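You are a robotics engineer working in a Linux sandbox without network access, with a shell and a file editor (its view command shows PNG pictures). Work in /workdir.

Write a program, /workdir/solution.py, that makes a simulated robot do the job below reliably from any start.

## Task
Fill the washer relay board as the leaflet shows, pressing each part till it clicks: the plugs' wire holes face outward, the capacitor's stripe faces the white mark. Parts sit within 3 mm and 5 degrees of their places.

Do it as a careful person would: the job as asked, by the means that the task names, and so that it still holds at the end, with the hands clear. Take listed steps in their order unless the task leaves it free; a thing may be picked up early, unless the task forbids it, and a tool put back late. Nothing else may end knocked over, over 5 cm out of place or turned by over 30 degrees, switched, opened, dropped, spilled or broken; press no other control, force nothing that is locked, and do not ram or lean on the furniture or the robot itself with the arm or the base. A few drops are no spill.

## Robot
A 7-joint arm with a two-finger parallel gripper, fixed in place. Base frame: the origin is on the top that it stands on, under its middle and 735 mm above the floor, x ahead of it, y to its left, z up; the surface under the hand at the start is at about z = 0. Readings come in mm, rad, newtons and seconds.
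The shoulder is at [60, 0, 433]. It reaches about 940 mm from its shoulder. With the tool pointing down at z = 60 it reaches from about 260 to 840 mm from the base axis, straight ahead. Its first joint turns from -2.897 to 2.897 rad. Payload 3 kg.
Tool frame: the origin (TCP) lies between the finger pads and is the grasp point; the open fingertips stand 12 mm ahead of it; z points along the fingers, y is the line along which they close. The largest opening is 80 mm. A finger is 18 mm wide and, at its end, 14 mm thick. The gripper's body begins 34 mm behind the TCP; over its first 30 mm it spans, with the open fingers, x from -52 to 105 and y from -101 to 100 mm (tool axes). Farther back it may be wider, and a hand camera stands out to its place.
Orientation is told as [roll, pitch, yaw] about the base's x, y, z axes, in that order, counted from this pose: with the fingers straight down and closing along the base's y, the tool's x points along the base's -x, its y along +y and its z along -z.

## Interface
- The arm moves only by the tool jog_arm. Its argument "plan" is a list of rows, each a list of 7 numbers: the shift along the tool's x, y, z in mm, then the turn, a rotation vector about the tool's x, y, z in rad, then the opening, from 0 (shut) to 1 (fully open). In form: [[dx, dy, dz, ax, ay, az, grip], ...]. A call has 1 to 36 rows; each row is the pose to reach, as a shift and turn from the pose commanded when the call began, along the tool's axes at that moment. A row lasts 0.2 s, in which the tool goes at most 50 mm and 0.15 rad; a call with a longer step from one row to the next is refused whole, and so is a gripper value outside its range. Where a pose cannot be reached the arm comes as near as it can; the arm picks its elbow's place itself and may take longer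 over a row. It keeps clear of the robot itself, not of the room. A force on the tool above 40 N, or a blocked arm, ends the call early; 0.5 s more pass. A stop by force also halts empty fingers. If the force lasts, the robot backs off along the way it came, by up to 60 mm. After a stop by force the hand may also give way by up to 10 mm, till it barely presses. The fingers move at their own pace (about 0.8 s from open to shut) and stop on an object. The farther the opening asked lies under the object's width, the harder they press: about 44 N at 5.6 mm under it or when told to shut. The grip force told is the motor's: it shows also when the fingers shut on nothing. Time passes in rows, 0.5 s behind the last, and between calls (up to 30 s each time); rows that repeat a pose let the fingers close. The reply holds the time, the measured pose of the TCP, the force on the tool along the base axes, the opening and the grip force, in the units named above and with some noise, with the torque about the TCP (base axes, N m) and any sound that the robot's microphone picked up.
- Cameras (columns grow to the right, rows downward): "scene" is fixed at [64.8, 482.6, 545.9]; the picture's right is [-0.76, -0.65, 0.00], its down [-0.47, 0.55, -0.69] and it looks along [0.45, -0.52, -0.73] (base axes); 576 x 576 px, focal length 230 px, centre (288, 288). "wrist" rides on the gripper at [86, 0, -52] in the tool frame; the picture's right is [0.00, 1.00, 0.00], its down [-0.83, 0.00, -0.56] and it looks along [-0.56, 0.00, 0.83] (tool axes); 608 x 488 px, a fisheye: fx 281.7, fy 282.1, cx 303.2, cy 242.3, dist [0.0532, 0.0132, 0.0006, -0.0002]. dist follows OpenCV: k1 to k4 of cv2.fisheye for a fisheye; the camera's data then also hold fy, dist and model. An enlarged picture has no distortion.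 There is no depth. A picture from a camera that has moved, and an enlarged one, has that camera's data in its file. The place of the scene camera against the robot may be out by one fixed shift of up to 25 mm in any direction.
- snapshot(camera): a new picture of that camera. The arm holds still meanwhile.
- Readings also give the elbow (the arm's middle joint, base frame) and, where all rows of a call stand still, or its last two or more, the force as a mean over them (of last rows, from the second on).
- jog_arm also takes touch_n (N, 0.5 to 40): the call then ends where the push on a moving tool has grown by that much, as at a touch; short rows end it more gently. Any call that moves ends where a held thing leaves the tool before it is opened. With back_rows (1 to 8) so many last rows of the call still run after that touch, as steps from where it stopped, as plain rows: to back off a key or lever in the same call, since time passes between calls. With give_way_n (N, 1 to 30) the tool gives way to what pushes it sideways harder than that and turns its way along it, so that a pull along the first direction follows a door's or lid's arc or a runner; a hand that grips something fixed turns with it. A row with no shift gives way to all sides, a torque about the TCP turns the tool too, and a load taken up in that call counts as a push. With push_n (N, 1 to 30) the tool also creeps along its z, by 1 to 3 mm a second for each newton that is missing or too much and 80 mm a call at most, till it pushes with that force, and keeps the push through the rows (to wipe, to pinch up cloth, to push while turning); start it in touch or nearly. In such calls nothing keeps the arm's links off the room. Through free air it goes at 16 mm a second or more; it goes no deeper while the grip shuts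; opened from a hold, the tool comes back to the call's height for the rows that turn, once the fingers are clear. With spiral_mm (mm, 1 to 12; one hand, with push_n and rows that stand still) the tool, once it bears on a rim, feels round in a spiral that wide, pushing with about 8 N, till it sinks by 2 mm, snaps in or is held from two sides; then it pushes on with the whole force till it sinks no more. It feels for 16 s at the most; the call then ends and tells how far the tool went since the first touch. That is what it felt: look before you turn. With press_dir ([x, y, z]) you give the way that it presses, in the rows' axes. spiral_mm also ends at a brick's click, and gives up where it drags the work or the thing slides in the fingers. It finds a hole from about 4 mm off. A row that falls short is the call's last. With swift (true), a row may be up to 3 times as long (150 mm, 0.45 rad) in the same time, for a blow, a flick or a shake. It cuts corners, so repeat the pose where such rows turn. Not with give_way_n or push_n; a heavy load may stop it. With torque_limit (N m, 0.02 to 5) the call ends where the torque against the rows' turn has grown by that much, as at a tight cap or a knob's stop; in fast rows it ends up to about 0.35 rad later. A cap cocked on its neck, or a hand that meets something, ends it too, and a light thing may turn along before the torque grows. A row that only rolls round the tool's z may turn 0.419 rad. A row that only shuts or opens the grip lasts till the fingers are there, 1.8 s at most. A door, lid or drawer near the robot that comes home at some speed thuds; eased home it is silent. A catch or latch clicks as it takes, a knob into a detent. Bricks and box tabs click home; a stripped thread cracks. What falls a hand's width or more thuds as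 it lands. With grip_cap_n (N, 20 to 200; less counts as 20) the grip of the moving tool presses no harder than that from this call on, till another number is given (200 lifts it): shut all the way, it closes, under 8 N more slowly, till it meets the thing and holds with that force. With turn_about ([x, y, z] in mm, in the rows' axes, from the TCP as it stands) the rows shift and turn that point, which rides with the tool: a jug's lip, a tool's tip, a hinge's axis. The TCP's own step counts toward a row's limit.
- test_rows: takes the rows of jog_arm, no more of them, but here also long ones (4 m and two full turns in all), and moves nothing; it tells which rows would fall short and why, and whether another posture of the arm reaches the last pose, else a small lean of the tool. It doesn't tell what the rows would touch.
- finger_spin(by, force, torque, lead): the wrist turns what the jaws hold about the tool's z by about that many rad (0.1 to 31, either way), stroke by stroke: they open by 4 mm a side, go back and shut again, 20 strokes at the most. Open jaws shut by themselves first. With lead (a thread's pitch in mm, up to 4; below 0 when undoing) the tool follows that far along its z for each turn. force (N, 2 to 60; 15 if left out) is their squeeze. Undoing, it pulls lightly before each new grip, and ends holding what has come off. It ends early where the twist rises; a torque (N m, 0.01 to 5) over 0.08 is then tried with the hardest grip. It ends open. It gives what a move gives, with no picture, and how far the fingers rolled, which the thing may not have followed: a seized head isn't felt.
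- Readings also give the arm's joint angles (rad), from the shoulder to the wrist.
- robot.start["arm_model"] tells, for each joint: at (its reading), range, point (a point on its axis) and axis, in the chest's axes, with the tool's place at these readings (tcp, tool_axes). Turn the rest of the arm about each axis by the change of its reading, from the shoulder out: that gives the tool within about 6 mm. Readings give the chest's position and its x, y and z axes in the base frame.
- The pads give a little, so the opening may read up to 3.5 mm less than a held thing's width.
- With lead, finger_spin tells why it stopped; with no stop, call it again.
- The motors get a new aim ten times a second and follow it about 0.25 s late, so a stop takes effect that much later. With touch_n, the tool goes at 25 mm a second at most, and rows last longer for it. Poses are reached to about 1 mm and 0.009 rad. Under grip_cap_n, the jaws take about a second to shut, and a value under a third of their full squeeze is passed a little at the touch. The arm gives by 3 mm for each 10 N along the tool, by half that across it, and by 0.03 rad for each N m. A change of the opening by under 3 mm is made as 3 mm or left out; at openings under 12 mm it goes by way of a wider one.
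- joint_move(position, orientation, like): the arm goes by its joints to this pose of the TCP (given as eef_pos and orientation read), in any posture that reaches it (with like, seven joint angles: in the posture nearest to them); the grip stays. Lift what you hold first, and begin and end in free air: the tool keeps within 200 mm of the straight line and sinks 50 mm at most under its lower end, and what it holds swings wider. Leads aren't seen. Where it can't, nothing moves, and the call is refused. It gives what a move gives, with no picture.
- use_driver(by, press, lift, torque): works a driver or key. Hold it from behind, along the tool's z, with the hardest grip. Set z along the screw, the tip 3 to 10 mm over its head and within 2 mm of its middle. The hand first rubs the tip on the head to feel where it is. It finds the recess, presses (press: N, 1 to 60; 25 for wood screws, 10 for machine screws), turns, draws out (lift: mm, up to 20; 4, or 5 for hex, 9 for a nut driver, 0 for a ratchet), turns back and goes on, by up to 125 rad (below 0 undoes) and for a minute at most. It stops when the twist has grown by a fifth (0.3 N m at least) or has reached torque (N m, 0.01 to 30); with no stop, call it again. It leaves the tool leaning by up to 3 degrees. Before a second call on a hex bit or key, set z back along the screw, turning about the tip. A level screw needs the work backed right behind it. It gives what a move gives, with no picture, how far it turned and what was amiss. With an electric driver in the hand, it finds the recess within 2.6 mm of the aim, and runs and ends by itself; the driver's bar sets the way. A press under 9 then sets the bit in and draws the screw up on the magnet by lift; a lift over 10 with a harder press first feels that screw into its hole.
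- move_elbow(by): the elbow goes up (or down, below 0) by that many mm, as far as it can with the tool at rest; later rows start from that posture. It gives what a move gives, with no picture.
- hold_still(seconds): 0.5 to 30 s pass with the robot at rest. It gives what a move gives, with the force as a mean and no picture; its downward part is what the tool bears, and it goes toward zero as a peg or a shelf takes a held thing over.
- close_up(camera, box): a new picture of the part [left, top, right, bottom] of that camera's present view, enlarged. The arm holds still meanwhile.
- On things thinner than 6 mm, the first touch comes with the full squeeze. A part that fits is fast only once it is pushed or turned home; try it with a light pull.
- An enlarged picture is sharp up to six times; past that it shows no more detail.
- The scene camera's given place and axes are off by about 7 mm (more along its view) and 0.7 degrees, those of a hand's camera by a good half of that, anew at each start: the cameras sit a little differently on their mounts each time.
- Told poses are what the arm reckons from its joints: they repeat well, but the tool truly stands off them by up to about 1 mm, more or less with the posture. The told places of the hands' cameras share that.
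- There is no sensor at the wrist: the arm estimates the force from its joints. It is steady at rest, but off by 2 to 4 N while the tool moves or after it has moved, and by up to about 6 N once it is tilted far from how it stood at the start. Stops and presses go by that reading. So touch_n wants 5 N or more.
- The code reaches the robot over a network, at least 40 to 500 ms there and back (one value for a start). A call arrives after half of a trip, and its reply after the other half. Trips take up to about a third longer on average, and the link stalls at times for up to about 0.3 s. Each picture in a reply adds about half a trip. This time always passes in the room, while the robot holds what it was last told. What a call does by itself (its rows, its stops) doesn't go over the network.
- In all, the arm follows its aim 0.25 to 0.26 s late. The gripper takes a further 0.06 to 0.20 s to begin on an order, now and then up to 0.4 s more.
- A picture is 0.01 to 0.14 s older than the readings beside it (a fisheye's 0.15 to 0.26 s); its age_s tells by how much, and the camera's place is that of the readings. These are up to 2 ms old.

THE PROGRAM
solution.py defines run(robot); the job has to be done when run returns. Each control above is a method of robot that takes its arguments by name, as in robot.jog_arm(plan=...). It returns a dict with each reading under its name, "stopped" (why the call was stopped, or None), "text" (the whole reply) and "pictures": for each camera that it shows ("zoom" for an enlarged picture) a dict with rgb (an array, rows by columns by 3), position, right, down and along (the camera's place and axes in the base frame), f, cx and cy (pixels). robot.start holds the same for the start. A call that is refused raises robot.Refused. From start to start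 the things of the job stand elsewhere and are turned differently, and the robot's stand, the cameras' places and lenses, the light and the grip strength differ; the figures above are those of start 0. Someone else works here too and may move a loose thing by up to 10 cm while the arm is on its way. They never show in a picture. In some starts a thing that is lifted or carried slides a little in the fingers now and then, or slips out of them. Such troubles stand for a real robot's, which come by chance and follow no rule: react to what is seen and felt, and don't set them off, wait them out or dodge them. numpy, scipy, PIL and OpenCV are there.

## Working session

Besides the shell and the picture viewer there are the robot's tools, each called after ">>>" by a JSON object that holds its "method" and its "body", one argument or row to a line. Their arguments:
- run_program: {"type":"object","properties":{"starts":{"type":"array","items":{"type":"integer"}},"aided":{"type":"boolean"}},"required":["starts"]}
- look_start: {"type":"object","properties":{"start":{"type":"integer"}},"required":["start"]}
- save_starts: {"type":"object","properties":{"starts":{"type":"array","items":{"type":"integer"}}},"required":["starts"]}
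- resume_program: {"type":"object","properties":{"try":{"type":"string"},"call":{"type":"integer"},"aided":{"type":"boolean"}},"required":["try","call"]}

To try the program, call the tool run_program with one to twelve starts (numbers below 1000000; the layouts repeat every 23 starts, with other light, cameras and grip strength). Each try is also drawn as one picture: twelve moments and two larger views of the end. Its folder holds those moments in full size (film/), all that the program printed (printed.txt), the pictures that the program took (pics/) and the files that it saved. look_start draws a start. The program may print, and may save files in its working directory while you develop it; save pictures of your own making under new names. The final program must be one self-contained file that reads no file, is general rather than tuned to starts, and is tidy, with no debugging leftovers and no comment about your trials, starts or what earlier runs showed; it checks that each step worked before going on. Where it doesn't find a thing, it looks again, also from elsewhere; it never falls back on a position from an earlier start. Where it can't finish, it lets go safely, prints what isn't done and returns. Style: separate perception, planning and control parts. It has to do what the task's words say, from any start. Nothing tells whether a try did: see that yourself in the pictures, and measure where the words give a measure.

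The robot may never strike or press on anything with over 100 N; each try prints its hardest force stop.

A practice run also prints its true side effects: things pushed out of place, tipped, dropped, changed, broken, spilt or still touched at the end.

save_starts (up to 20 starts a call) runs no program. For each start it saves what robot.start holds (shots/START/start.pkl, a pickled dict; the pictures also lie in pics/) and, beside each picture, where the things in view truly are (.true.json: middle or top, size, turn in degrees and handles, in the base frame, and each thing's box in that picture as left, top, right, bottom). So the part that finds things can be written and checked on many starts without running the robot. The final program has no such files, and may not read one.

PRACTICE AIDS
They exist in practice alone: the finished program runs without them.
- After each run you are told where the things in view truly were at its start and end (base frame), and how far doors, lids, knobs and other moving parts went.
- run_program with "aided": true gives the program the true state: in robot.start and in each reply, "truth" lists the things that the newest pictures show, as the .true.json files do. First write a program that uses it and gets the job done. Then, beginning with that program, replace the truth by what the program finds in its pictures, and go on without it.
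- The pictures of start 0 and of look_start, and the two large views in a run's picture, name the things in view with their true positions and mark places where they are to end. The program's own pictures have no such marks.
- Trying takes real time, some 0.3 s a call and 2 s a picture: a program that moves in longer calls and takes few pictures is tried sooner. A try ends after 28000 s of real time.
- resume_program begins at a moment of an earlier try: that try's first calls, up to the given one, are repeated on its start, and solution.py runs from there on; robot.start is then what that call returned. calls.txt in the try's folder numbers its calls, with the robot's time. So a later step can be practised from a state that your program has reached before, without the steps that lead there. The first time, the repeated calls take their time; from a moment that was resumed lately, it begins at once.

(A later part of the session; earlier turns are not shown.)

```bash
cd /workdir && cat src/a_geometry.py src/b_robot.py src/c_job.py
```

```text
"""Fills the washer relay board: finds the parts, stands them up and presses them into their sockets.

Lengths are in mm, angles in rad, forces in N. A pose is a 4 x 4 matrix in the base frame.
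"""
import functools
import heapq
import itertools
from dataclasses import dataclass, field

import cv2
import numpy as np
from scipy import ndimage, optimize
from scipy.spatial.transform import Rotation

# ======================================================================================
# Geometry
# ======================================================================================

X, Y, Z = np.eye(3)
DEG = np.pi / 180
TOOL_DOWN = np.diag([-1.0, 1.0, -1.0])


def pose(rotation=None, position=(0, 0, 0)):
    matrix = np.eye(4)
    if rotation is not None:
        matrix[:3, :3] = rotation
    matrix[:3, 3] = position
    return matrix


def turn(vector):
    """The rotation matrix of a rotation vector."""
    return cv2.Rodrigues(np.asarray(vector, float))[0]


def turn_vector(rotation):
    return Rotation.from_matrix(rotation).as_rotvec()


def turn_between(start, end):
    """The shortest rotation that takes one unit vector to another."""
    axis = np.cross(start, end)
    return turn(unit(axis) * np.arctan2(np.linalg.norm(axis), start @ end))


def flat_pose(x, y, yaw, z=0.0):
    return pose(turn(Z * yaw), (x, y, z))


def yaw_of(matrix):
    return np.arctan2(matrix[1, 0], matrix[0, 0])


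def inverse(matrix):
    return pose(matrix[:3, :3].T, -matrix[:3, :3].T @ matrix[:3, 3])


def apply(matrix, points):
    return np.asarray(points, float) @ matrix[:3, :3].T + matrix[:3, 3]


def shifted(matrix, shift):
    return pose(matrix[:3, :3], matrix[:3, 3] + shift)


def between(start, end, share):
    """The pose that lies this share of the way from start to end."""
    rotation = start[:3, :3] @ turn(turn_vector(start[:3, :3].T @ end[:3, :3]) * share)
    return pose(rotation, start[:3, 3] + (end[:3, 3] - start[:3, 3]) * share)


def gap(first, second):
    """Distance and angle between two poses."""
    cosine = (np.trace(first[:3, :3].T @ second[:3, :3]) - 1) / 2
    return np.linalg.norm(first[:3, 3] - second[:3, 3]), np.arccos(np.clip(cosine, -1, 1))


def unit(vector):
    vector = np.asarray(vector, float)
    return vector / np.maximum(np.linalg.norm(vector, axis=-1, keepdims=True), 1e-9)


def wrap(angle, period=2 * np.pi):
    return (angle + period / 2) % period - period / 2


def grid(*axes):
    return np.stack(np.meshgrid(*axes, indexing="ij"), -1).reshape(-1, len(axes))


def spaced(low, high, step):
    return np.linspace(low, high, max(2, int(np.ceil((high - low) / step)) + 1))


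@dataclass
class Box:
    frame: np.ndarray
    half: np.ndarray

    @staticmethod
    def spanning(low, high):
        low, high = np.array(low, float), np.array(high, float)
        return Box(pose(None, (low + high) / 2), np.abs(high - low) / 2)

    def placed(self, matrix):
        return Box(matrix @ self.frame, self.half)

    def grown(self, margin):
        return Box(self.frame, self.half + margin)

    def corners(self):
        return apply(self.frame, grid(*[(-1, 1)] * 3) * self.half)

    def skin(self, step):
        """Points that cover the surface."""
        points = grid(*[spaced(-h, h, step) for h in self.half])
        return apply(self.frame, points[(np.abs(points) > self.half - 1e-6).any(1)])

    def distance(self, points):
        """Signed distance of points, below zero inside."""
        beyond = np.abs((points - self.frame[:3, 3]) @ self.frame[:3, :3]) - self.half
        return np.linalg.norm(np.maximum(beyond, 0), axis=-1) + np.minimum(beyond.max(-1), 0)

    def hides(self, points, eye):
        """Whether the box stands between the eye and each point."""
        start = (eye - self.frame[:3, 3]) @ self.frame[:3, :3]
        rays = (points - eye) @ self.frame[:3, :3] + 1e-9
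        near, far = (-self.half - start) / rays, (self.half - start) / rays
        enter, leave = np.minimum(near, far).max(-1), np.maximum(near, far).min(-1)
        return (enter < leave) & (enter < 1) & (leave > 0)


# ======================================================================================
# The robot's own shape and kinematics
# ======================================================================================

SHOULDER = np.array([60.0, 0.0, 433.0])
LINKS = [(0, 0, 0), (0, 0, -90), (0, 316, 90), (82.5, 0, 90), (-82.5, 384, -90), (0, 0, 90), (88, 0, 90)]
JOINT_SIGN = np.array([1, 1, 1, -1, 1, -1, 1])
JOINT_ZERO = np.array([0, 0, 0, 0, 0, np.pi, np.pi / 4])
JOINT_LOW = np.array([-2.862, -1.728, -2.862, 0.105, -2.862, -0.576, -3.648])
JOINT_HIGH = np.array([2.862, 1.728, 2.862, 3.037, 2.862, 3.124, 2.077])
FLANGE_TO_TOOL = flat_pose(0, 0, 3 * np.pi / 4, 207)

FULL_OPENING = 80.0
FINGERTIP = 12.0
FINGER_THICKNESS = 15.0
STAND = Box.spanning((-190, -127, 70), (151, 211, 100))
PEDESTAL = Box.spanning((-125, -125, 0), (125, 125, 72))
COLUMN = Box.spanning((-95, -85, 100), (132, 85, 240))
POLE = Box.spanning((-185, 135, 100), (-115, 205, 1500))
BASE_BOXES = [STAND, PEDESTAL, COLUMN, POLE]

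HAND_BODY = [
    Box.spanning((-20, -102, -50), (20, 102, -34)),
    Box.spanning((-26, -104, -75), (26, 104, -50)),
    Box.spanning((-32, -104, -104), (32, 104, -75)),
    Box.spanning((-52, -16, -80), (-28, 16, -44)),
    Box(pose(turn(Y * -0.597), (92, 0, -65)), np.array([11.5, 14, 11.5])),
    Box(pose(turn(Y * -0.42), (56, 0, -83)), np.array([32, 6, 5])),
    Box.spanning((-44, -44, -160), (44, 44, -104)),
    Box.spanning((-32, -94, -150), (32, 104, -104)),
]

# Balls that cover the arm: the link that carries each, its place on that link, its radius.
ARM_BALLS = [
    (2, (0, 0, -130), 66), (2, (0, 0, -60), 66), (2, (40, 20, -10), 66), (3, (0, 0, 45), 62), (3, (0, 0, -45), 62),
    (4, (0, 0, -290), 66), (4, (0, 10, -220), 64), (4, (0, 55, -140), 48), (4, (0, 75, -70), 45),
    (4, (0, 60, 0), 62), (5, (0, 0, 0), 56), (5, (88, 25, 0), 54), (5, (88, -25, 0), 50),
]


def finger_boxes(opening):
    """The two fingers, each as pad, slanted shank and root, in the tool frame."""
    boxes = []
    for side in (-1, 1):
        inner = side * opening / 2
        boxes += [
            Box.spanning((-9, inner, -5.5), (9, inner + side * FINGER_THICKNESS, FINGERTIP)),
            Box(pose(turn(X * side * 0.6), (0, inner + side * 16.5, -14)), np.array([10, 4, 11])),
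            Box.spanning((-10.5, inner + side * 10, -34), (10.5, inner + side * 26, -21)),
        ]
    return boxes


def link_step(index, angle):
    """The pose of a link on the one before it, for an array of angles of its joint."""
    reach, rise, twist = LINKS[index]
    ca, sa, c, s = np.cos(twist * DEG), np.sin(twist * DEG), np.cos(angle), np.sin(angle)
    one, zero = np.ones_like(c), np.zeros_like(c)
    rows = [[c, -s, zero, reach * one], [s * ca, c * ca, -sa * one, -rise * sa * one],
            [s * sa, c * sa, ca * one, rise * ca * one], [zero, zero, zero, one]]
    return np.moveaxis(np.array(rows), (0, 1), (-2, -1))


def link_poses(joints):
    """The poses of the seven links and of the tool, for one set of joint readings or many."""
    angles = np.asarray(joints) * JOINT_SIGN + JOINT_ZERO
    frames, frame = [], pose(None, SHOULDER)
    for index in range(7):
        frame = frame @ link_step(index, angles[..., index])
        frames.append(frame)
    return frames + [frame @ FLANGE_TO_TOOL]


def arm_balls(joints):
    frames = link_poses(joints)
    centres = [frames[link][..., :3, :3] @ np.array(place, float) + frames[link][..., :3, 3]
               for link, place, _ in ARM_BALLS]
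    return np.stack(centres, -2), np.array([radius for _, _, radius in ARM_BALLS], float)


def postures(tool):
    """Sets of joint readings that reach a tool pose, sampled over the last joint."""
    last = np.arange(JOINT_LOW[6] + 0.02, JOINT_HIGH[6], 0.05) + JOINT_ZERO[6]
    wrist = tool @ inverse(FLANGE_TO_TOOL) @ np.linalg.inv(link_step(6, last))
    span = wrist[:, :3, 3] - SHOULDER
    upper, fore, offset = LINKS[2][1], LINKS[4][1], LINKS[3][0]
    a, b = upper * fore - offset ** 2, -offset * (upper + fore)
    cosine = ((span ** 2).sum(1) - upper ** 2 - fore ** 2 - 2 * offset ** 2) / (2 * np.hypot(a, b))
    elbow = np.arctan2(b, a) - np.arccos(np.clip(cosine, -1, 1))
    across = offset * (np.cos(elbow) - 1) + upper * np.sin(elbow)
    along = fore - offset * np.sin(elbow) + upper * np.cos(elbow)
    seen = np.einsum("nji,nj->ni", wrist[:, :3, :3], span)
    sine = seen[:, 2] / np.where(np.abs(across) < 1e-6, 1e-6, across)
    possible = (np.abs(cosine) < 1) & (np.abs(sine) < 1)
    found = []
    for roll in (np.arcsin(np.clip(sine, -1, 1)), np.pi - np.arcsin(np.clip(sine, -1, 1))):
        bend = np.arctan2(along, across * np.cos(roll)) - np.arctan2(seen[:, 1], seen[:, 0])
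        forearm = link_step(3, elbow) @ link_step(4, roll) @ link_step(5, bend)
        ball = wrist[:, :3, :3] @ forearm[:, :3, :3].transpose(0, 2, 1)
        for sign in (1, -1):
            angles = np.stack([np.arctan2(sign * ball[:, 1, 2], sign * ball[:, 0, 2]),
                               sign * np.arccos(np.clip(ball[:, 2, 2], -1, 1)),
                               np.arctan2(sign * ball[:, 2, 1], -sign * ball[:, 2, 0]), elbow, roll, bend, last], 1)
            middle = (JOINT_LOW + JOINT_HIGH) / 2
            found.append((middle + wrap((angles - JOINT_ZERO) * JOINT_SIGN - middle))[possible])
    found = np.concatenate(found)
    return found[((found > JOINT_LOW) & (found < JOINT_HIGH)).all(1)]



# ======================================================================================
# The job: the parts, the board and the leaflet's steps
# ======================================================================================

@dataclass(frozen=True)
class Kind:
    """A kind of part. Its x is its long side, its z points up when it is fitted, its front looks along -y.

    A keyed part has to face the right way; the others may also be fitted turned round.
    """
    name: str
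    size: tuple
    colour: str
    round: bool = False
    keyed: bool = False
    pins: float = 0.0

    @property
    def half(self):
        return np.array(self.size) / 2

    @property
    def box(self):
        """The room that the part takes, pins included, about the middle of its body."""
        return Box.spanning(-self.half - Z * self.pins, self.half)


TRANSFORMER = Kind("transformer", (32, 27, 24), "orange", pins=2)
CAPACITOR = Kind("capacitor", (18, 18, 30), "blue", round=True, keyed=True)
HEAT_SINK = Kind("heat sink", (28, 16, 26), "metal")
HEATER_RELAY = Kind("heater relay", (28, 13, 20), "yellow", pins=2)
CUBE_RELAY = Kind("cube relay", (19, 15, 19), "black", pins=2)
BUZZER = Kind("buzzer", (16, 16, 16), "black", round=True)
FUSE = Kind("fuse carrier", (25, 11, 16), "green", pins=2)
RED_PLUG = Kind("red plug", (13, 13, 19), "red", keyed=True)
WHITE_PLUG = Kind("white plug", (18, 13, 19), "white", keyed=True)
BLUE_PLUG = Kind("blue plug", (23, 13, 19), "blue", keyed=True)


@dataclass(frozen=True)
class Socket:
    """A socket of the board. The board's x runs along its rows, its y away from the edge with the plugs."""
    name: str
    kind: Kind
    x: float
    y: float
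    step: int

    @property
    def seat(self):
        """The pose of the fitted part on the board: wire holes and stripe look along -y."""
        return pose(None, (self.x, self.y, SOCKET_FLOOR + self.kind.pins + self.kind.half[2]))


SOCKETS = [
    Socket("C1", CAPACITOR, -20, 38, 2), Socket("T1", TRANSFORMER, -68, 36, 2),
    Socket("K4", HEATER_RELAY, 73, 38, 3), Socket("HS", HEAT_SINK, 24, 38, 3),
    Socket("K1", CUBE_RELAY, -66, -2, 4), Socket("K2", CUBE_RELAY, -21, -2, 4), Socket("K3", CUBE_RELAY, 24, -2, 4),
    Socket("F1", FUSE, -70, -42, 5), Socket("BZ", BUZZER, 72, -2, 5),
    Socket("J3", BLUE_PLUG, 69, -42, 6), Socket("J2", WHITE_PLUG, 20, -42, 6), Socket("J1", RED_PLUG, -24, -42, 6),
]
KINDS = list(dict.fromkeys(socket.kind for socket in SOCKETS))

# Heights over the bench, and the fixture in the board's axes.
BOARD_TOP, SOCKET_FLOOR, SOCKET_TOP = 20.4, 22.0, 27.0
SOCKET_WALL, SOCKET_PLAY = 2.9, 0.6
PLATE = Box.spanning((-335, -80, 0), (335, 80, 9))
PLATE_TOP = 9.0
FRAME = Box.spanning((-108.5, -68.5, 0), (108.5, 68.5, 26))
FRAME_TOP, RIM_WIDTH = 26.0, 8.0
```

```bash
cd /workdir && cat src/d_views.py src/e_board.py
```

```text
# ======================================================================================
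# Perception: pictures, and fitting wire models to them
# ======================================================================================

CAMERA_MOUNT = pose(turn(Y * -0.5974) @ turn(Z * np.pi / 2), (86.4, 0, -51.8))
# For each colour its hue and that hue's half width in degrees, and its least saturation.
HUES = {"orange": (22, 8, 0.36), "yellow": (49, 7, 0.4), "green": (137, 25, 0.17), "red": (-3, 13, 0.3),
        "blue": (226, 13, 0.3)}


def nudge(change):
    """The pose of a small shift and turn, given as six numbers."""
    return pose(turn(change[3:6]), change[:3])


class Lens:
    """What all pictures of the hand's camera share: the error of its mount and its colour cast."""

    def __init__(self):
        self.error = np.zeros(6)
        self.balance = np.ones(3, np.float32)


class View:
    """One picture of the hand's camera, with the hand as it stood."""

    def __init__(self, picture, lens, tool, opening):
        self.rgb, self.lens, self.tool, self.opening = np.asarray(picture["rgb"]), lens, tool, opening
        axes = np.column_stack([picture[name] for name in ("right", "down", "along")])
        self.told = pose(Rotation.from_matrix(axes).as_matrix(), picture["position"])
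        self.focal = np.array([picture["f"], picture.get("fy", picture["f"])], float)
        self.centre = np.array([picture["cx"], picture["cy"]], float)
        self.bend = picture.get("dist") if "fish" in str(picture.get("model")) else None
        self.layers = {}

    @property
    def camera(self):
        return self.told @ nudge(self.lens.error)

    @property
    def eye(self):
        return self.camera[:3, 3]

    def pixels(self, points, camera=None):
        seen = apply(inverse(self.camera if camera is None else camera), points)
        if self.bend is None:
            return seen[..., :2] / np.maximum(seen[..., 2:], 1e-3) * self.focal + self.centre
        angle = np.arctan2(np.linalg.norm(seen[..., :2], axis=-1, keepdims=True), seen[..., 2:])
        radius = angle * (1 + sum(k * angle ** (2 * n + 2) for n, k in enumerate(self.bend)))
        return unit(seen[..., :2]) * radius * self.focal + self.centre

    def scale(self, point):
        """Pixels to a millimetre at a point."""
        offset = point - self.told[:3, 3]
        return self.focal[0] / (max(offset @ self.told[:3, 2], 20) if self.bend is None else np.linalg.norm(offset))

    def covers(self, pixels, border=2):
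        inside = ((pixels > border) & (pixels < np.array(self.rgb.shape[1::-1]) - 1 - border)).all(-1)
        return inside if self.bend is None else inside & (np.linalg.norm(pixels - self.centre, axis=-1) < 322)

    def shows(self, points, screens=()):
        """Whether points lie in the picture with neither the hand, the robot nor a screen before them."""
        shown, eye = self.covers(self.pixels(points)), self.eye
        hand = [box.grown(2.5).placed(self.tool) for box in finger_boxes(self.opening) + HAND_BODY[:1]]
        for box in [*hand, *BASE_BOXES, *screens]:
            shown &= ~box.hides(points, eye)
        return shown

    def layer(self, name):
        """The picture as "tones", whose contrast counts alike in light and shade, as "hues", in which shadows
        and creases have no edges, or as its likeness to a named colour."""
        if name not in self.layers:
            if name == "tones":
                layer = cv2.GaussianBlur(np.log(self.rgb.astype(np.float32) + 24), (0, 0), 0.8)
            elif name == "hues":
                layer = cv2.GaussianBlur(tints(self.rgb), (0, 0), 1.2)
            else:
                layer = likeness(cv2.GaussianBlur(self.rgb * self.lens.balance, (0, 0), 1.0), name)[..., None]
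            self.layers[name] = layer
        return self.layers[name]

    def colours(self, points):
        """The colours seen at points, freed from the camera's cast."""
        return sample(self.rgb, self.pixels(points)).astype(np.float32) * self.lens.balance


def tints(colours):
    """Red and blue against green, on a logarithmic scale: a colour without its brightness."""
    tones = np.log(np.asarray(colours, np.float32) + 8)
    return tones[..., ::2] - tones[..., 1:2]


def ramp(values, zero, one):
    return np.clip((values - zero) / (one - zero), 0, 1)


def likeness(image, colour):
    """How much each pixel of a balanced picture looks like a colour, from 0 to 1."""
    hue, saturation, value = cv2.split(cv2.cvtColor(image / np.float32(255), cv2.COLOR_RGB2HSV))
    if colour in HUES:
        middle, width, palest = HUES[colour]
        return (ramp(np.abs(wrap(hue - middle, 360)), width + 2, width - 2) * ramp(saturation, palest - 0.05, palest + 0.05)
                * ramp(value, 0.04, 0.08))
    light = value / np.percentile(value[::4, ::4], 75)
    warmth = (image[..., 0] - image[..., 2]) / (255 * value + 8)
    if colour == "black":
        return np.maximum(ramp(light, 0.42, 0.25), ramp(np.abs(warmth), 0.12, 0.06) * ramp(light, 0.95, 0.55))
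    return ramp(warmth, -0.02, 0.04) * ramp(saturation, 0.3, 0.2) * ramp(light, 0.3, 0.55)


def sample(image, pixels):
    flat = np.asarray(pixels, np.float32).reshape(-1, 2)
    padded = np.zeros((-(-len(flat) // 1024) * 1024 or 1024, 2), np.float32)
    padded[:len(flat)] = flat
    values = cv2.remap(image, padded.reshape(-1, 1024, 2), None, cv2.INTER_LINEAR, borderMode=cv2.BORDER_REPLICATE)
    return values.reshape(len(padded), -1)[:len(flat)].reshape(*np.shape(pixels)[:-1], *image.shape[2:])


@dataclass
class Wire:
    """Points on the edges of a body, each with the edge's direction and the normals of its two faces."""
    points: np.ndarray
    tangents: np.ndarray
    normals: np.ndarray
    smooth: np.ndarray

    @staticmethod
    def joined(wires):
        return Wire(*map(np.concatenate, zip(*(vars(wire).values() for wire in wires))))

    @staticmethod
    def line(start, end, normals, step, smooth=False):
        count = max(1, round(np.linalg.norm(end - start) / step))
        points = start + (end - start) * ((np.arange(count) + 0.5) / count)[:, None]
        return Wire(points, np.tile(unit(end - start), (count, 1)), np.tile(normals, (count, 1, 1)),
                    np.full(count, smooth))

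    @staticmethod
    def prism(outline, low, high, step):
        """A convex outline, anticlockwise, drawn up from one height to another."""
        corners = np.column_stack([outline, np.zeros(len(outline))])
        sides = unit(np.cross(np.roll(corners, -1, 0) - corners, Z))
        wires = []
        for start, end, side, before in zip(corners, np.roll(corners, -1, 0), sides, np.roll(sides, 1, 0)):
            wires += [Wire.line(start + Z * high, end + Z * high, (side, Z), step),
                      Wire.line(start + Z * low, end + Z * low, (side, -Z), step),
                      Wire.line(start + Z * low, start + Z * high, (side, before), step, side @ before > 0.9)]
        return Wire.joined(wires)

    @staticmethod
    def drawn(outline, height, step):
        """An outline that lies on a level face."""
        corners = np.column_stack([outline, np.full(len(outline), height)])
        return Wire.joined([Wire.line(a, b, (Z, Z), step) for a, b in zip(corners, np.roll(corners, -1, 0))])

    def only(self, chosen):
        return Wire(*(values[chosen] for values in vars(self).values()))

    def placed(self, matrix):
        return Wire(apply(matrix, self.points), self.tangents @ matrix[:3, :3].T, self.normals @ matrix[:3, :3].T,
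                    self.smooth)

    def facing(self, eye):
        """Which points can be seen from the eye, and which of them lie on the body's outline."""
        front = np.einsum("nki,ni->nk", self.normals, unit(eye - self.points)) > 0
        outline = front[:, 0] != front[:, 1]
        return outline | (front[:, 0] & ~self.smooth), outline


def rectangle(length, width):
    return np.array([(1, 1), (-1, 1), (-1, -1), (1, -1)]) * (length / 2, width / 2)


def circle(diameter, corners=36):
    angles = np.arange(corners) * 2 * np.pi / corners
    return np.column_stack([np.cos(angles), np.sin(angles)]) * diameter / 2


def edge_profiles(view, wire, reach, camera, layer):
    """Pixels and picture normals of a placed wire, and the contrast at steps along each normal."""
    pixels = view.pixels(wire.points, camera)
    along = unit(view.pixels(wire.points + 0.2 * wire.tangents, camera) - pixels)
    across = along[:, ::-1] * (1, -1)
    scale = view.scale(wire.points.mean(0))
    step = max(0.5, 0.12 * scale)
    offsets = np.arange(-int(reach * scale / step) - 3, int(reach * scale / step) + 4) * step
    places = pixels[:, None] + across[:, None] * offsets[:, None]
    along = along[:, None] * max(1, 0.4 * scale)
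    tones = sum(sample(view.layer(layer), places + along * shift) for shift in (-1, 0, 1)) / 3
    return pixels, across, offsets[2:-2], np.linalg.norm(tones[:, 4:] - tones[:, :-4], axis=-1)


def nearest_edges(view, wire, reach, camera, layer):
    """For each point of a placed wire, the pixel of the likeliest edge, the normal there and a weight."""
    pixels, across, offsets, contrast = edge_profiles(view, wire, reach, camera, layer)
    peaks = (contrast[:, 1:-1] >= contrast[:, :-2]) & (contrast[:, 1:-1] > contrast[:, 2:])
    merit = peaks * np.sqrt(contrast[:, 1:-1]) * np.exp(-0.7 * (offsets[1:-1] / offsets[-1]) ** 2)
    best, rows = merit.argmax(1) + 1, np.arange(len(pixels))
    before, peak, after = (contrast[rows, best + k] for k in (-1, 0, 1))
    finer = np.clip((after - before) / (2 * (2 * peak - before - after) + 1e-6), -0.5, 0.5)
    found = pixels + across * (offsets[best] + finer * (offsets[1] - offsets[0]))[:, None]
    return found, across, peaks.any(1) * np.clip((peak - 0.04) / 0.16, 0, 1)


def fit_wire(views, wire_for, arrange, values, leeway, reaches, layer="tones"):
    """Adjusts values till a wire model lies on the edges in the pictures.

    wire_for(view, place) gives the points of the model to use, and arrange(values, index) the poses of the
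    model and of the camera for a view. Values leave zero by about their leeway. Gives the values, and the
    share of the model's points that lie on an edge.
    """
    values, leeway = np.array(values, float), np.array(leeway, float)
    steps = np.diag(np.minimum(leeway, 1) * 1e-3)
    agreement = 0.0
    for reach in reaches:
        slopes, misses, weights = [], [], []
        for index, view in enumerate(views):
            place, camera = arrange(values, index)
            wire = wire_for(view, place)
            if len(wire.points) < 8:
                continue
            found, across, weight = nearest_edges(view, wire.placed(place), reach, camera, layer)
            across = across / view.scale(apply(place, wire.points.mean(0)))

            def miss(trial):
                model, eye = arrange(trial, index)
                return ((found - view.pixels(apply(model, wire.points), eye)) * across).sum(1)

            misses.append(miss(values))
            slopes.append(np.column_stack([(misses[-1] - miss(values + step)) / step.sum() for step in steps]))
            weights.append(weight)
        if not misses:
            break
        slope, left, weight = np.concatenate(slopes), np.concatenate(misses), np.concatenate(weights)
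        change = np.zeros(len(values))
        for spread in (0.6, 0.4, 0.3):
            trust = weight / (1 + ((left - slope @ change) / (spread * reach)) ** 2) ** 2
            change = np.linalg.solve(slope.T @ (slope * trust[:, None]) + np.diag(leeway ** -2),
                                     slope.T @ (trust * left) - values / leeway ** 2)
        values += change
        agreement = np.mean(np.minimum(2 * weight, 1) * np.exp(-((left - slope @ change) / 0.45) ** 2))
    return values, agreement


def visible_wire(wire, screens=(), outline=False):
    """A chooser of those points of a wire, or of its outline, that a view shows."""
    def choose(view, place):
        placed = wire.placed(place)
        return wire.only(placed.facing(view.eye)[outline] & view.shows(placed.points, screens))
    return choose


def shifted_pixels(view, points, shifts):
    """The pixels of points under each of many small shifts."""
    pixels = view.pixels(points)
    slopes = (view.pixels(points + np.eye(3)[:, None]) - pixels).reshape(3, -1)
    return (pixels.ravel() + shifts @ slopes).reshape(len(shifts), -1, 2).astype(np.float32)


def edge_merits(view, wire, shifts, blur, layer):
    """How well a placed wire lies within a blur of the picture's edges under each shift, from 0 to 1."""
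    wire = wire.only(slice(None, None, max(1, len(wire.points) // 200)))
    across = unit(view.pixels(wire.points + 0.2 * wire.tangents) - view.pixels(wire.points))[:, ::-1] * (1, -1)
    side = (across * max(1.0, blur * view.scale(wire.points.mean(0)))).astype(np.float32)
    places = shifted_pixels(view, wire.points, shifts)
    step = sample(view.layer(layer), places + side) - sample(view.layer(layer), places - side)
    return (np.minimum(np.einsum("snc,snc->sn", step, step) / 0.36, 1) ** 0.25).mean(1)


# ======================================================================================
# Perception: the board
# ======================================================================================

def outline_of(kind, margin=0.0):
    length, width = 2 * (kind.half[:2] + margin)
    return circle(length) if kind.round else rectangle(length, width)


def socket_wire(socket):
    tight = 0.3 if socket.kind.round else 0.0
    walls = Wire.prism(outline_of(socket.kind, SOCKET_WALL - tight), BOARD_TOP, SOCKET_TOP, 1.6)
    mouth = Wire.drawn(outline_of(socket.kind, SOCKET_PLAY - tight), SOCKET_TOP, 1.6)
    return Wire.joined([walls, mouth]).placed(flat_pose(socket.x, socket.y, 0))


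BOARD_WIRE = Wire.joined([socket_wire(socket) for socket in SOCKETS]
                         + [Wire.drawn(rectangle(*2 * (FRAME.half[:2] - inset)), FRAME_TOP, 5) for inset in (0, RIM_WIDTH)])
SOCKET_TINTS = {"F1": (-0.7, -0.4), "J1": (1.0, 0.1), "J3": (-0.4, 0.6)}
BOARD_TINT, PLATE_TINT = (0.3, -0.9), (-0.15, 0.15)


def ground_points(frame, half_x, half_y, step, height):
    """A level grid of points round a frame's origin, as rows along y and columns along x."""
    xs, ys = np.meshgrid(np.arange(-half_x, half_x + 1e-6, step), np.arange(-half_y, half_y + 1e-6, step))
    return apply(frame, np.stack([xs, ys, np.full_like(xs, height)], -1))


def board_pattern(points):
    """The tints of the empty board and of its surroundings at points in its axes, and where they are known."""
    x, y = np.abs(points[..., 0]), np.abs(points[..., 1])
    pattern = np.zeros((*x.shape, 2), np.float32)
    pattern[(x > FRAME.half[0]) | (y > FRAME.half[1])] = PLATE_TINT
    pattern[(x < FRAME.half[0] - RIM_WIDTH) & (y < FRAME.half[1] - RIM_WIDTH)] = BOARD_TINT
    for socket in SOCKETS:
        inside = (np.abs(points[..., :2] - (socket.x, socket.y)) < socket.kind.half[:2] + SOCKET_WALL).all(-1)
        pattern[inside] = SOCKET_TINTS.get(socket.name, (0, 0))
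    return pattern, (x < 175) & (y < PLATE.half[1])


def spot_board(view, around, reach, step=4.0):
    """Rough poses of the board near a place, by its colours; the likeliest comes first."""
    ground = ground_points(pose(None, (*around[:2], 0)), reach + 196, reach + 196, step, SOCKET_FLOOR)
    shown = view.shows(ground).astype(np.float32)[..., None]
    seen = np.clip(tints(view.colours(ground)), -1.1, 1.1) * shown

    def sums(image, pattern):
        return cv2.matchTemplate(image.astype(np.float32), pattern.astype(np.float32), cv2.TM_CCORR)

    found = []
    for yaw in np.arange(0, 360, 4) * DEG:
        pattern, known = board_pattern(ground_points(flat_pose(0, 0, -yaw), 196, 196, step, 0))
        pattern = (pattern - pattern[known].mean(0)) * known[..., None]
        count = sums(shown, known) + 1
        means = [sums(seen[..., channel], known) / count for channel in (0, 1)]
        spread = sums((seen ** 2).sum(-1), known) - count * (means[0] ** 2 + means[1] ** 2)
        match = sums(seen, pattern) - sum(means[channel] * sums(shown, pattern[..., channel]) for channel in (0, 1))
        match /= np.sqrt((np.maximum(spread, 0) + 0.02 * known.sum()) * (pattern ** 2).sum())
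        row, column = np.unravel_index(match.argmax(), match.shape)
        found.append((match.max(), flat_pose(*ground[row + len(pattern) // 2, column + len(pattern) // 2, :2], yaw)))
    distinct = []
    for _, place in sorted(found, key=lambda entry: -entry[0]):
        if all(gap(place, other)[0] > 40 or gap(place, other)[1] > 1 for other in distinct):
            distinct.append(place)
    return distinct[:4]


def fit_board(view, guess, screens=(), reach=16.0, swing=4 * DEG):
    """The board's pose as one picture shows it, and the share of its edges that were found."""
    outlines = visible_wire(BOARD_WIRE, screens, outline=True)
    wire = outlines(view, guess)
    if len(wire.points) < 60:
        return guess, 0.0
    turned = [guess @ flat_pose(0, 0, angle) for angle in np.arange(-swing, swing + 1e-6, 2 * DEG)]
    shifts = grid(*[spaced(-reach, reach, 2.0)] * 2, [0])
    merits = np.array([edge_merits(view, wire.placed(place), shifts, 2.0, "hues") for place in turned])
    which_turn, which_shift = np.unravel_index(merits.argmax(), merits.shape)
    start = shifted(turned[which_turn], shifts[which_shift] + Z * SOCKET_TOP)

    def arrange(values, _):
        return start @ nudge(values) @ pose(None, -Z * SOCKET_TOP), view.camera

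    leeway = (5, 5, 5, 0.02, 0.02, 0.03)
    change, _ = fit_wire([view], outlines, arrange, np.zeros(6), leeway, (5, 4, 3, 2), "hues")
    change, agreement = fit_wire([view], visible_wire(BOARD_WIRE, screens), arrange, change, leeway, (1.4, 1, 0.8, 0.8))
    return arrange(change, 0)[0], agreement


def level(view, board):
    """The level pose at the board's true height that looks like a fitted one."""
    middle = apply(board, Z * SOCKET_TOP)
    ray = middle - view.eye
    return flat_pose(*(middle + ray * (SOCKET_TOP - middle[2]) / ray[2])[:2], yaw_of(board))


def calibrate(views, boards):
    """The error of the camera's mount and the board's pose that explain the poses fitted in several pictures."""
    marks = grid((-70, 70), (-42, 38), [SOCKET_TOP])
    seen = [view.pixels(apply(board, marks)) for view, board in zip(views, boards)]
    start = level(views[0], boards[0])

    def misses(values):
        board = start @ nudge(values[6:])
        rows = [(view.pixels(apply(board, marks), view.told @ nudge(values[:6])) - pixels).ravel()
                / view.scale(board[:3, 3]) / 0.5 for view, pixels in zip(views, seen)]
        return np.concatenate([*rows, values / (4, 4, 4, 0.008, 0.008, 0.008, 50, 50, 0.5, 0.002, 0.002, 1)])

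    values = optimize.least_squares(misses, np.zeros(12), x_scale=(1, 1, 1, 0.005, 0.005, 0.005) * 2).x
    board = start @ nudge(values[6:])
    return values[:6], flat_pose(*board[:2, 3], yaw_of(board)), np.abs(misses(values)[:-12]).max() * 0.5


def colour_balance(views, board):
    """Factors for red, green and blue that make the grey sockets' rims grey."""
    rims = apply(board, np.concatenate([
        Wire.drawn(outline_of(socket.kind, 1.8), SOCKET_TOP, 2).points + (socket.x, socket.y, 0)
        for socket in SOCKETS if socket.y > -20]))
    colours = np.concatenate([sample(view.rgb, view.pixels(rims[view.shows(rims)])) for view in views])
    red, blue = np.exp(-np.median(tints(colours[colours.max(1) < 250]), 0))
    return np.array([red, 1, blue], np.float32)
```

```bash
cd /workdir && cat src/f_parts.py src/g_marks.py
```

```text
# ======================================================================================
# Perception: the parts
# ======================================================================================

LEAST_SCORE, GOOD_SCORE = 0.47, 0.62
FIN_THICKNESS, FIN_ROOT = 1.5, -5.0
FIN_PLACES = np.linspace(-1, 1, 7) * (HEAT_SINK.half[0] - FIN_THICKNESS / 2)


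@functools.lru_cache(maxsize=None)
def part_wire(kind, step=1.2):
    """The edges of a part about its middle; they are a little rounded."""
    half = kind.half - 0.18
    body = Wire.prism(outline_of(kind, -0.18), -half[2], half[2], step)
    if kind is not HEAT_SINK:
        return body
    wires = [body.only((body.points[:, 2] < half[2] - 0.01) | (np.abs(body.points[:, 0]) > half[0] - 0.01))]
    for x in np.sort(np.add.outer(FIN_PLACES, (-FIN_THICKNESS / 2, FIN_THICKNESS / 2)).ravel())[1:-1]:
        wires.append(Wire.line(np.array([x, -half[1], half[2]]), np.array([x, half[1], half[2]]), (Z, Z), 3 * step))
        wires += [Wire.line(np.array([x, side * half[1], FIN_ROOT]), np.array([x, side * half[1], half[2]]),
                            (Y * side, Y * side), 3 * step) for side in (-1, 1)]
    for side in (-1, 1):
        wires.append(Wire.line(np.array([-half[0], side * half[1], FIN_ROOT]),
                               np.array([half[0], side * half[1], FIN_ROOT]), (Y * side, Y * side), step))
    return Wire.joined(wires)


@functools.lru_cache(maxsize=None)
def part_skin(kind, step=3.0):
    """Points that cover a part's surface, about its middle."""
    points = kind.box.skin(step)
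    if kind.round:
        points[:, :2] = unit(points[:, :2]) * np.abs(points[:, :2]).max(1, keepdims=True)
    return points


def depth_below(kind, rotation):
    """How far a turned part reaches down from its middle."""
    if kind.round:
        return kind.half[2] * abs(rotation[2, 2]) + kind.half[0] * np.hypot(*rotation[2, :2])
    return np.abs(rotation[2]) @ kind.half + kind.pins * max(rotation[2, 2], 0)


def ground_under(point, board):
    """The height of what lies under a point, and how far it is from there to a step in the ground."""
    local = apply(inverse(board), point) * (1, 1, 0)
    plate, frame = (np.abs(local[:2]) - box.half[:2] for box in (PLATE, FRAME))
    if frame.max() < 0:
        return SOCKET_FLOOR, 0.0
    if plate.max() < 0:
        return PLATE_TOP, min(-plate.max(), np.linalg.norm(np.maximum(frame, 0)))
    return 0.0, np.linalg.norm(np.maximum(plate, 0))


def downhill(point, board, within):
    """The ways in which the ground steps down near a point."""
    local = apply(inverse(board), point)[:2]
    ways = []
    for box, axis in itertools.product((PLATE, FRAME), (0, 1)):
        beyond = np.abs(local) - box.half[:2]
        if abs(beyond[axis]) < within and beyond[1 - axis] < within:
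            ways.append(board[:3, axis] * np.sign(local[axis]))
    return ways


def attitudes(kind):
    """For each face on which a part's shape can rest, its rotations on level ground."""
    lying, on_end, on_top = turn(X * np.pi / 2), turn(Y * np.pi / 2), turn(X * np.pi)
    yaws = np.arange(0, 360 if kind is HEAT_SINK else 180, 10) * DEG
    if kind.round:
        return [[np.eye(3)], [turn(Z * yaw) @ lying for yaw in yaws]]
    faces = [np.eye(3), lying] + [on_end] * (kind.size[0] not in kind.size[1:]) + [on_top] * (kind is HEAT_SINK)
    return [[turn(Z * yaw) @ face for yaw in yaws] for face in faces]


def borders(view, kind, place, screens, width=1.3):
    """Points just inside and just outside a placed part's outline."""
    wire = visible_wire(part_wire(kind, 2.4), screens, outline=True)(view, place).placed(place)
    outward = unit(np.cross(wire.tangents, wire.points - view.eye))
    outward *= np.sign(np.einsum("ni,ni->n", outward, wire.points - place[:3, 3]))[:, None]
    return wire.points - width * outward, wire.points + width * outward


def fin_pairs():
    """Pairs of points on the heat sink with their face's normal: fin against gap, and two on a plain face."""
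    half, pitch = HEAT_SINK.half, FIN_PLACES[1] - FIN_PLACES[0]
    finned, plain = [], []
    for x, way in [*itertools.product(FIN_PLACES[:-1], [1]), *itertools.product(FIN_PLACES[1:], [-1])]:
        across = X * way * pitch / 2
        finned += [((x, y, half[2]), across, Z) for y in (-5.5, 0, 5.5)]
        finned += [((x, side * half[1], z), across, Y * side) for side in (-1, 1) for z in (-3, 2, 6.5, 11)]
        plain += [((0.9 * x, side * half[1], z), across, Y * side) for side in (-1, 1) for z in (-11, -7)]
        plain += [((0.9 * x, y, -half[2]), across, -Z) for y in (-4, 4)]
        plain += [((side * half[0], 0.45 * x, z), across[[1, 0, 2]], X * side) for side in (-1, 1) for z in (-9, 0, 9)]
    return np.array(finned), np.array(plain)


FIN_PAIRS = fin_pairs()


def surface_merits(view, kind, place, shifts, width, screens):
    """How well a part explains the picture's colours under each shift; the heat sink is known by its fins."""
    if kind is not HEAT_SINK:
        inside, outside = borders(view, kind, place, screens, width)
        if len(inside) < 8:
            return np.zeros(len(shifts))
        within, without = (sample(view.layer(kind.colour), shifted_pixels(view, points, shifts))[..., 0].mean(1)
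                           for points in (inside, outside))
        return within - 0.65 * without
    merits = np.zeros(len(shifts))
    for pairs, finned in zip(FIN_PAIRS, (True, False)):
        first, step, normals = (pairs[:, column] @ place[:3, :3].T for column in range(3))
        first = first + place[:3, 3]
        weights = np.maximum((normals * unit(view.eye - first)).sum(1) - 0.15, 0) * view.shows(first, screens)
        seen = weights > 0
        if seen.any():
            one, other = (sample(view.layer("tones"), shifted_pixels(view, points[seen], shifts))[..., 1]
                          for points in (first, first + step))
            values = np.tanh((one - other) / 0.3) if finned else -np.tanh(np.abs(one - other) / 0.2)
            merits += values @ weights[seen] / (weights.sum() + 3)
    return merits


def part_merits(view, kind, place, shifts, blur, screens):
    """How well a part explains the picture's edges and colours under each shift."""
    wire = visible_wire(part_wire(kind, 2.4), screens, outline=kind is HEAT_SINK)(view, place).placed(place)
    if len(wire.points) < 8:
        return np.zeros(len(shifts))
    return (edge_merits(view, wire, shifts, blur, "tones")
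            + 0.6 * surface_merits(view, kind, place, shifts, max(1.0, 1.2 * blur), screens))


def refine_part(kind, views, start, leeway, screens=(), axes=np.eye(3)):
    """The pose near a start at which a part's edges lie on those in the pictures, and a score from 0 to 1.

    The leeway is along and about the given axes. Each picture may be out by a little of its own.
    """
    def arrange(values, index):
        place = pose(turn(axes @ values[3:6]) @ start[:3, :3], start[:3, 3] + axes @ values[:3])
        return place, views[index].camera @ pose(None, (*values[6 + 2 * index:][:2], 0))

    reaches = np.minimum((2.2, 1.6, 1.2, 0.9, 0.7), 1.0 if kind is HEAT_SINK else 9)
    leeway = [*leeway] + [0.3 if len(views) > 1 else 0.01] * (2 * len(views))
    values, agreement = fit_wire(views, visible_wire(part_wire(kind), screens), arrange, np.zeros(len(leeway)),
                                 leeway, reaches)
    place = arrange(values, 0)[0]
    surfaces = [surface_merits(view, kind, place, (view.eye - arrange(values, index)[1][:3, 3])[None], 1.3, screens)
                for index, view in enumerate(views)]
    share = 0.45 if kind is HEAT_SINK else 0.3
    return place, (1 - share) * agreement + share * np.mean(surfaces)


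def best_of(trials, count):
    return [place for _, place in sorted(trials, key=lambda trial: -trial[0])[:count]]


def best_fit(fits):
    return max(fits, key=lambda fit: fit[1])


def best_shift(kind, views, place, shifts, blur, screens):
    merits = sum(part_merits(view, kind, place, shifts, blur, screens) for view in views)
    return merits.max(), shifted(place, shifts[merits.argmax()])


def locate(kind, views, seed, reach, board, screens=(), effort=1):
    """The pose of a part's shape within reach of a seed point, and its score. More effort follows up more guesses."""
    size = np.linalg.norm(kind.half)
    uneven = ground_under(seed, board)[1] < size + reach
    rises = (-8, -4, 0, 4, 8) if uneven and len(views) > 1 else [0]
    coarse = 1.6 if kind is HEAT_SINK else 2.2

    def roughly(rotation, sunk=0.0):
        place = pose(rotation, (*seed[:2], max(ground_under(seed, board)[0] - sunk, 0) + depth_below(kind, rotation)))
        return best_shift(kind, views, place, grid(*[spaced(-reach, reach, coarse)] * 2, rises), 0.6 * coarse, screens)

    def finely(starts, turns, leeway, count=4):
        shifts = grid(*[spaced(-3, 3, 1.0)] * 2, (-2, 0, 2) if len(rises) > 1 else [0])
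        trials = [best_shift(kind, views, pose(rotation @ start[:3, :3], start[:3, 3]), shifts, 0.6, screens)
                  for start in starts for rotation in turns]
        return best_fit(refine_part(kind, views, start, leeway, screens) for start in best_of(trials, count * effort))

    swings = [turn(Z * angle * DEG) for angle in (-4, 0, 4)]
    flat = [best_of([roughly(rotation) for rotation in face], 3 * effort) for face in attitudes(kind)]
    resting = (3, 3, 3 if uneven else 0.1 + 0.3 * kind.pins, 0.004, 0.004, 0.2)
    place, score = best_fit(finely(starts, swings, resting, 2) for starts in flat)
    if score > 0.55 and ground_under(place[:3, 3], board)[1] > size + 2:
        return place, score
    hinges = [np.cross(Z, way) for way in downhill(place[:3, 3], board, size)]
    leaning = []
    for rotation in sum(attitudes(kind), []):
        edges = [edge * sign for edge in rotation.T for sign in (1, -1) if abs(edge[2]) < 0.5 and effort > 1]
        leaning += [roughly(turn(hinge * angle * DEG) @ rotation, PLATE_TOP) for hinge in hinges + edges for angle in (13, 25, 36)]
    leaning = best_of(leaning, 5 * effort)
    tips = [turn(turn(Z * way) @ X * angle * DEG) for way in np.arange(8) * 45 * DEG for angle in (10, 25)]
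    loose = (3, 3, 3, 0.2, 0.2, 0.2)
    tilted, tilted_score = best_fit([finely([place] + [starts[0] for starts in flat], tips, loose)]
                                    + ([finely(leaning, swings, loose)] if leaning else []))
    return (tilted, tilted_score) if tilted_score > score + (0.03 if len(views) > 1 else 0.07) else (place, score)


def stands_round(kind, place):
    """Whether a part looks the same after any turn about the vertical."""
    return kind.round and abs(place[2, 2]) > 0.95


def relocate(kind, view, place, reach, screens=()):
    """The pose and score of a part that should rest about as it did, within reach of where it was."""
    shifts = grid(*[spaced(-reach, reach, 1.5)] * 2, [0])
    angles = [0] if stands_round(kind, place) else np.arange(-2, 3) * min(reach, 6) * DEG
    trials = [best_shift(kind, [view], pose(turn(Z * angle) @ place[:3, :3], place[:3, 3]), shifts, 0.9, screens)
              for angle in angles]
    leeway = (3, 3, 0.1, 0.002, 0.002, 1e-4 if stands_round(kind, place) else 0.2)
    return best_fit(refine_part(kind, [view], start, leeway, screens) for start in best_of(trials, 2))


def locate_held(kind, view, held):
    """The pose in the tool's frame and the score of a part that may have slid or swung between the pads."""
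    axes, place = view.tool[:3, :3], view.tool @ held
    start, score = refine_part(kind, [view], place, (0.5, 0.3, 0.5, 0.01, 0.03, 0.01), axes=axes)
    if score < 0.7 or gap(start, place)[0] > 1.2:
        shifts = grid(spaced(-8, 8, 1.0), [0], spaced(-4, 11, 1.0)) @ axes.T
        trials = [best_shift(kind, [view], pose(turn(axes[:, 1] * angle) @ place[:3, :3], place[:3, 3]), shifts, 0.7, ())
                  for angle in np.arange(-32, 33, 4) * DEG]
        for trial in best_of(trials, 4):
            slid, slid_score = refine_part(kind, [view], trial, (2, 0.3, 2, 0.01, 0.1, 0.01), axes=axes)
            if slid_score > score + 0.02:
                start, score = slid, slid_score
    return inverse(view.tool) @ start, score


# ======================================================================================
# Perception: which way round a part lies
# ======================================================================================

CAN_TOP = CAPACITOR.half[2] + 0.7


@dataclass
class Mark:
    """A patch on a part's face, and how much it differs from its border on a logarithmic scale."""
    inside: np.ndarray
    border: np.ndarray
    normal: np.ndarray
    contrast: float


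def patch(face, middle, length, width, contrast, rise=0.0):
    """A rectangular mark on a face, which is a pose with its z pointing out of the part."""
    inside = grid(spaced(-length / 2, length / 2, 0.35), spaced(-width / 2, width / 2, 0.35), [rise])
    border = Wire.drawn(rectangle(length + 2, width + 2), 0, 0.7).points
    return Mark(apply(face, inside + (*middle, 0)), apply(face, border + (*middle, 0)), face[:3, 2], contrast)


def disc(face, diameter, border, contrast):
    inside = np.concatenate([Wire.drawn(circle(diameter * share), 0, 1).points for share in (0.45, 0.75)])
    return Mark(apply(face, inside), apply(face, Wire.drawn(circle(border), 0, 1).points), face[:3, 2], contrast)


@functools.lru_cache(maxsize=None)
def part_marks(kind):
    """The print, screws, wire holes and pins that tell a part's faces apart."""
    top, front = pose(None, Z * kind.half[2]), pose(turn(X * np.pi / 2), -Y * kind.half[1])
    bottom = pose(turn(X * np.pi), -Z * kind.half[2])
    if kind is TRANSFORMER:
        return [patch(top, (0, y), 13, 3, 0.12) for y in (-3, 3)]
    if kind is HEATER_RELAY:
        return [patch(top, (0, y), 9, 2.8, 0.15) for y in (-2.6, 2.6)]
    if kind is FUSE:
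        return [patch(top, (0, y), 9, 2.6, 0.2) for y in (-2.2, 2.2)]
    if kind is CUBE_RELAY:
        return ([patch(top, (0, y), 9, 2.8, 0.2) for y in (-3, 3)]
                + [patch(bottom, pin, 2, 2, 0.3, 1.0) for pin in grid((-5.9, 5.9), (-4.6, 4.6))])
    if kind is CAPACITOR:
        return [disc(top, 13, 15.5, 0.25)]
    if kind is BUZZER:
        return [disc(top, 9.5, 13, 0.5)]
    if kind is HEAT_SINK:
        return []
    poles = round((kind.size[0] - 3) / 5)
    places = (np.arange(poles) - (poles - 1) / 2) * 5.08
    return [patch(front, (x, 1.8), 2.4, 4, 0.3) for x in places] + [patch(top, (x, 0), 2.6, 2.6, 0.2) for x in places]


@functools.lru_cache(maxsize=None)
def symmetries(kind):
    """The turns after which a part's body has about the same shape as before."""
    if kind.round:
        return [np.eye(4), pose(turn(X * np.pi))]
    if kind is HEAT_SINK:
        return [np.eye(4)]
    turns = np.round(Rotation.create_group("O").as_matrix())
    return [pose(rotation) for rotation in turns if np.allclose(np.abs(rotation) @ kind.size, kind.size, atol=1)]


def mark_contrast(view, mark, place, screens):
    """How much a mark's patch differs from its border in a picture, and how well it can be seen, from 0 to 1."""
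    inside, border = apply(place, mark.inside), apply(place, mark.border)
    middle = inside.mean(0)
    facing = (place[:3, :3] @ mark.normal) @ unit(view.eye - middle)
    if facing < 0.2 or view.shows(np.concatenate([inside[::7], border[::3]]), screens).mean() < 0.9:
        return 0.0, 0.0
    within, around = (sample(view.layer("tones"), view.pixels(points)) for points in (inside, border))
    within, around = (np.linalg.norm(tones - np.median(around, 0), axis=1) for tones in (within, around))
    return within.mean() - np.percentile(around, 30), ramp(facing, 0.2, 0.45) * ramp(facing * view.scale(middle), 0.3, 1.5)


def mark_evidence(view, mark, place, screens):
    """How strongly a picture speaks for a mark, or below zero against it."""
    contrast, clearness = mark_contrast(view, mark, place, screens)
    return clearness * (np.clip(contrast / mark.contrast, 0, 1) - 0.45)


def orient(kind, views, place, screens=()):
    """Turns the pose of a part's shape so that its marks agree with the pictures.

    Gives the pose, and by how much it beats those with another top and those with another front.
    """
    marks = part_marks(kind)
    poses = [place @ symmetry for symmetry in symmetries(kind)]
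    merits = np.array([sum(mark_evidence(view, mark, option, screens) for view in views for mark in marks)
                       for option in poses])
    best = poses[merits.argmax()]
    leads = [merits.max() - max((merit for merit, other in zip(merits, poses) if other[:3, axis] @ best[:3, axis] < 0.5),
                                default=-9) for axis in (2, 1)]
    return best, leads[0], (leads[1] if kind.keyed and not kind.round else 9)


def align_vents(views, place):
    """Turns a standing capacitor's pose by the least that puts its axes along the cross on its top."""
    top = ground_points(place, 5.2, 5.2, 0.2, CAN_TOP)
    fourfold = 0j
    for view in views:
        tones = cv2.GaussianBlur(sample(view.layer("tones"), view.pixels(top))[..., 1], (0, 0), 1.5)
        down, across = np.gradient(tones)
        slopes = (across + 1j * down)[(np.linalg.norm(top - top.mean((0, 1)), axis=-1) < 4.8) & view.shows(top)]
        fourfold += np.sum(slopes ** 4 / (np.abs(slopes) ** 2 + 1e-9))
    return place @ flat_pose(0, 0, np.angle(fourfold) / 4)


def face_stripe(views, place, screens=()):
    """Turns a standing capacitor's pose about its axis till the stripe looks along -y. Also gives how clear that is."""
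    def arc(radii, angles, heights):
        radius, angle, height = grid(radii, np.array(angles) * DEG, heights).T
        return np.column_stack([radius * np.sin(angle), -radius * np.cos(angle), height])

    within, beside = np.arange(-14, 15, 4), (-44, -39, -34, 34, 39, 44)
    marks = [Mark(arc((7.4, 7.9, 8.4), within, [CAN_TOP]), arc((7.6, 8.2), beside, [CAN_TOP - 0.8]), Z, 0.7),
             Mark(arc([9], within, (0, 5, 10)), arc([9], beside, (0, 5, 10)), -Y, 0.5)]
    poses = [align_vents(views, place) @ flat_pose(0, 0, quarter * np.pi / 2) for quarter in range(4)]
    merits = np.zeros(4)
    for (index, option), view, mark in itertools.product(enumerate(poses), views, marks):
        contrast, clearness = mark_contrast(view, mark, option, screens)
        blue = sample(view.layer("blue"), view.pixels(apply(option, mark.inside))).mean()
        merits[index] += clearness * (min(contrast / mark.contrast, 1) * (1 - blue) - 0.45)
    return poses[merits.argmax()], np.diff(np.sort(merits))[-1]


def rivals(kind):
    """The other kinds that a kind could be mistaken for."""
    return [other for other in KINDS if other is not kind
            and (other.colour == kind.colour or not {kind.colour, other.colour} & set(HUES))]


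def read_part(kind, views, seed, board, screens):
    """A part's pose near a seed point, its score, and whether the pictures leave no doubt which way round it lies."""
    place, score = locate(kind, views[-3:], seed, 7, board, screens)
    if score < GOOD_SCORE and len(views) > 1:
        place, score = best_fit([(place, score), locate(kind, views[-2:], seed, 7, board, screens, effort=5)])
    if score < LEAST_SCORE:
        return place, score, False
    place, top, front = orient(kind, views, place, screens)
    if kind is WHITE_PLUG and len(views) > 1:
        place, score = refine_part(kind, views[-3:], place, (1, 1, 0.6, 0.004, 0.004, 0.05), screens)
    if kind is CAPACITOR and place[2, 2] > 0.9:
        place, front = face_stripe(views, place, screens)
    enough = len(views) > (1 if score > GOOD_SCORE else 2)
    return place, score, enough and top > 0.3 and (front > 0.3 or place[2, 2] < 0.9)
```

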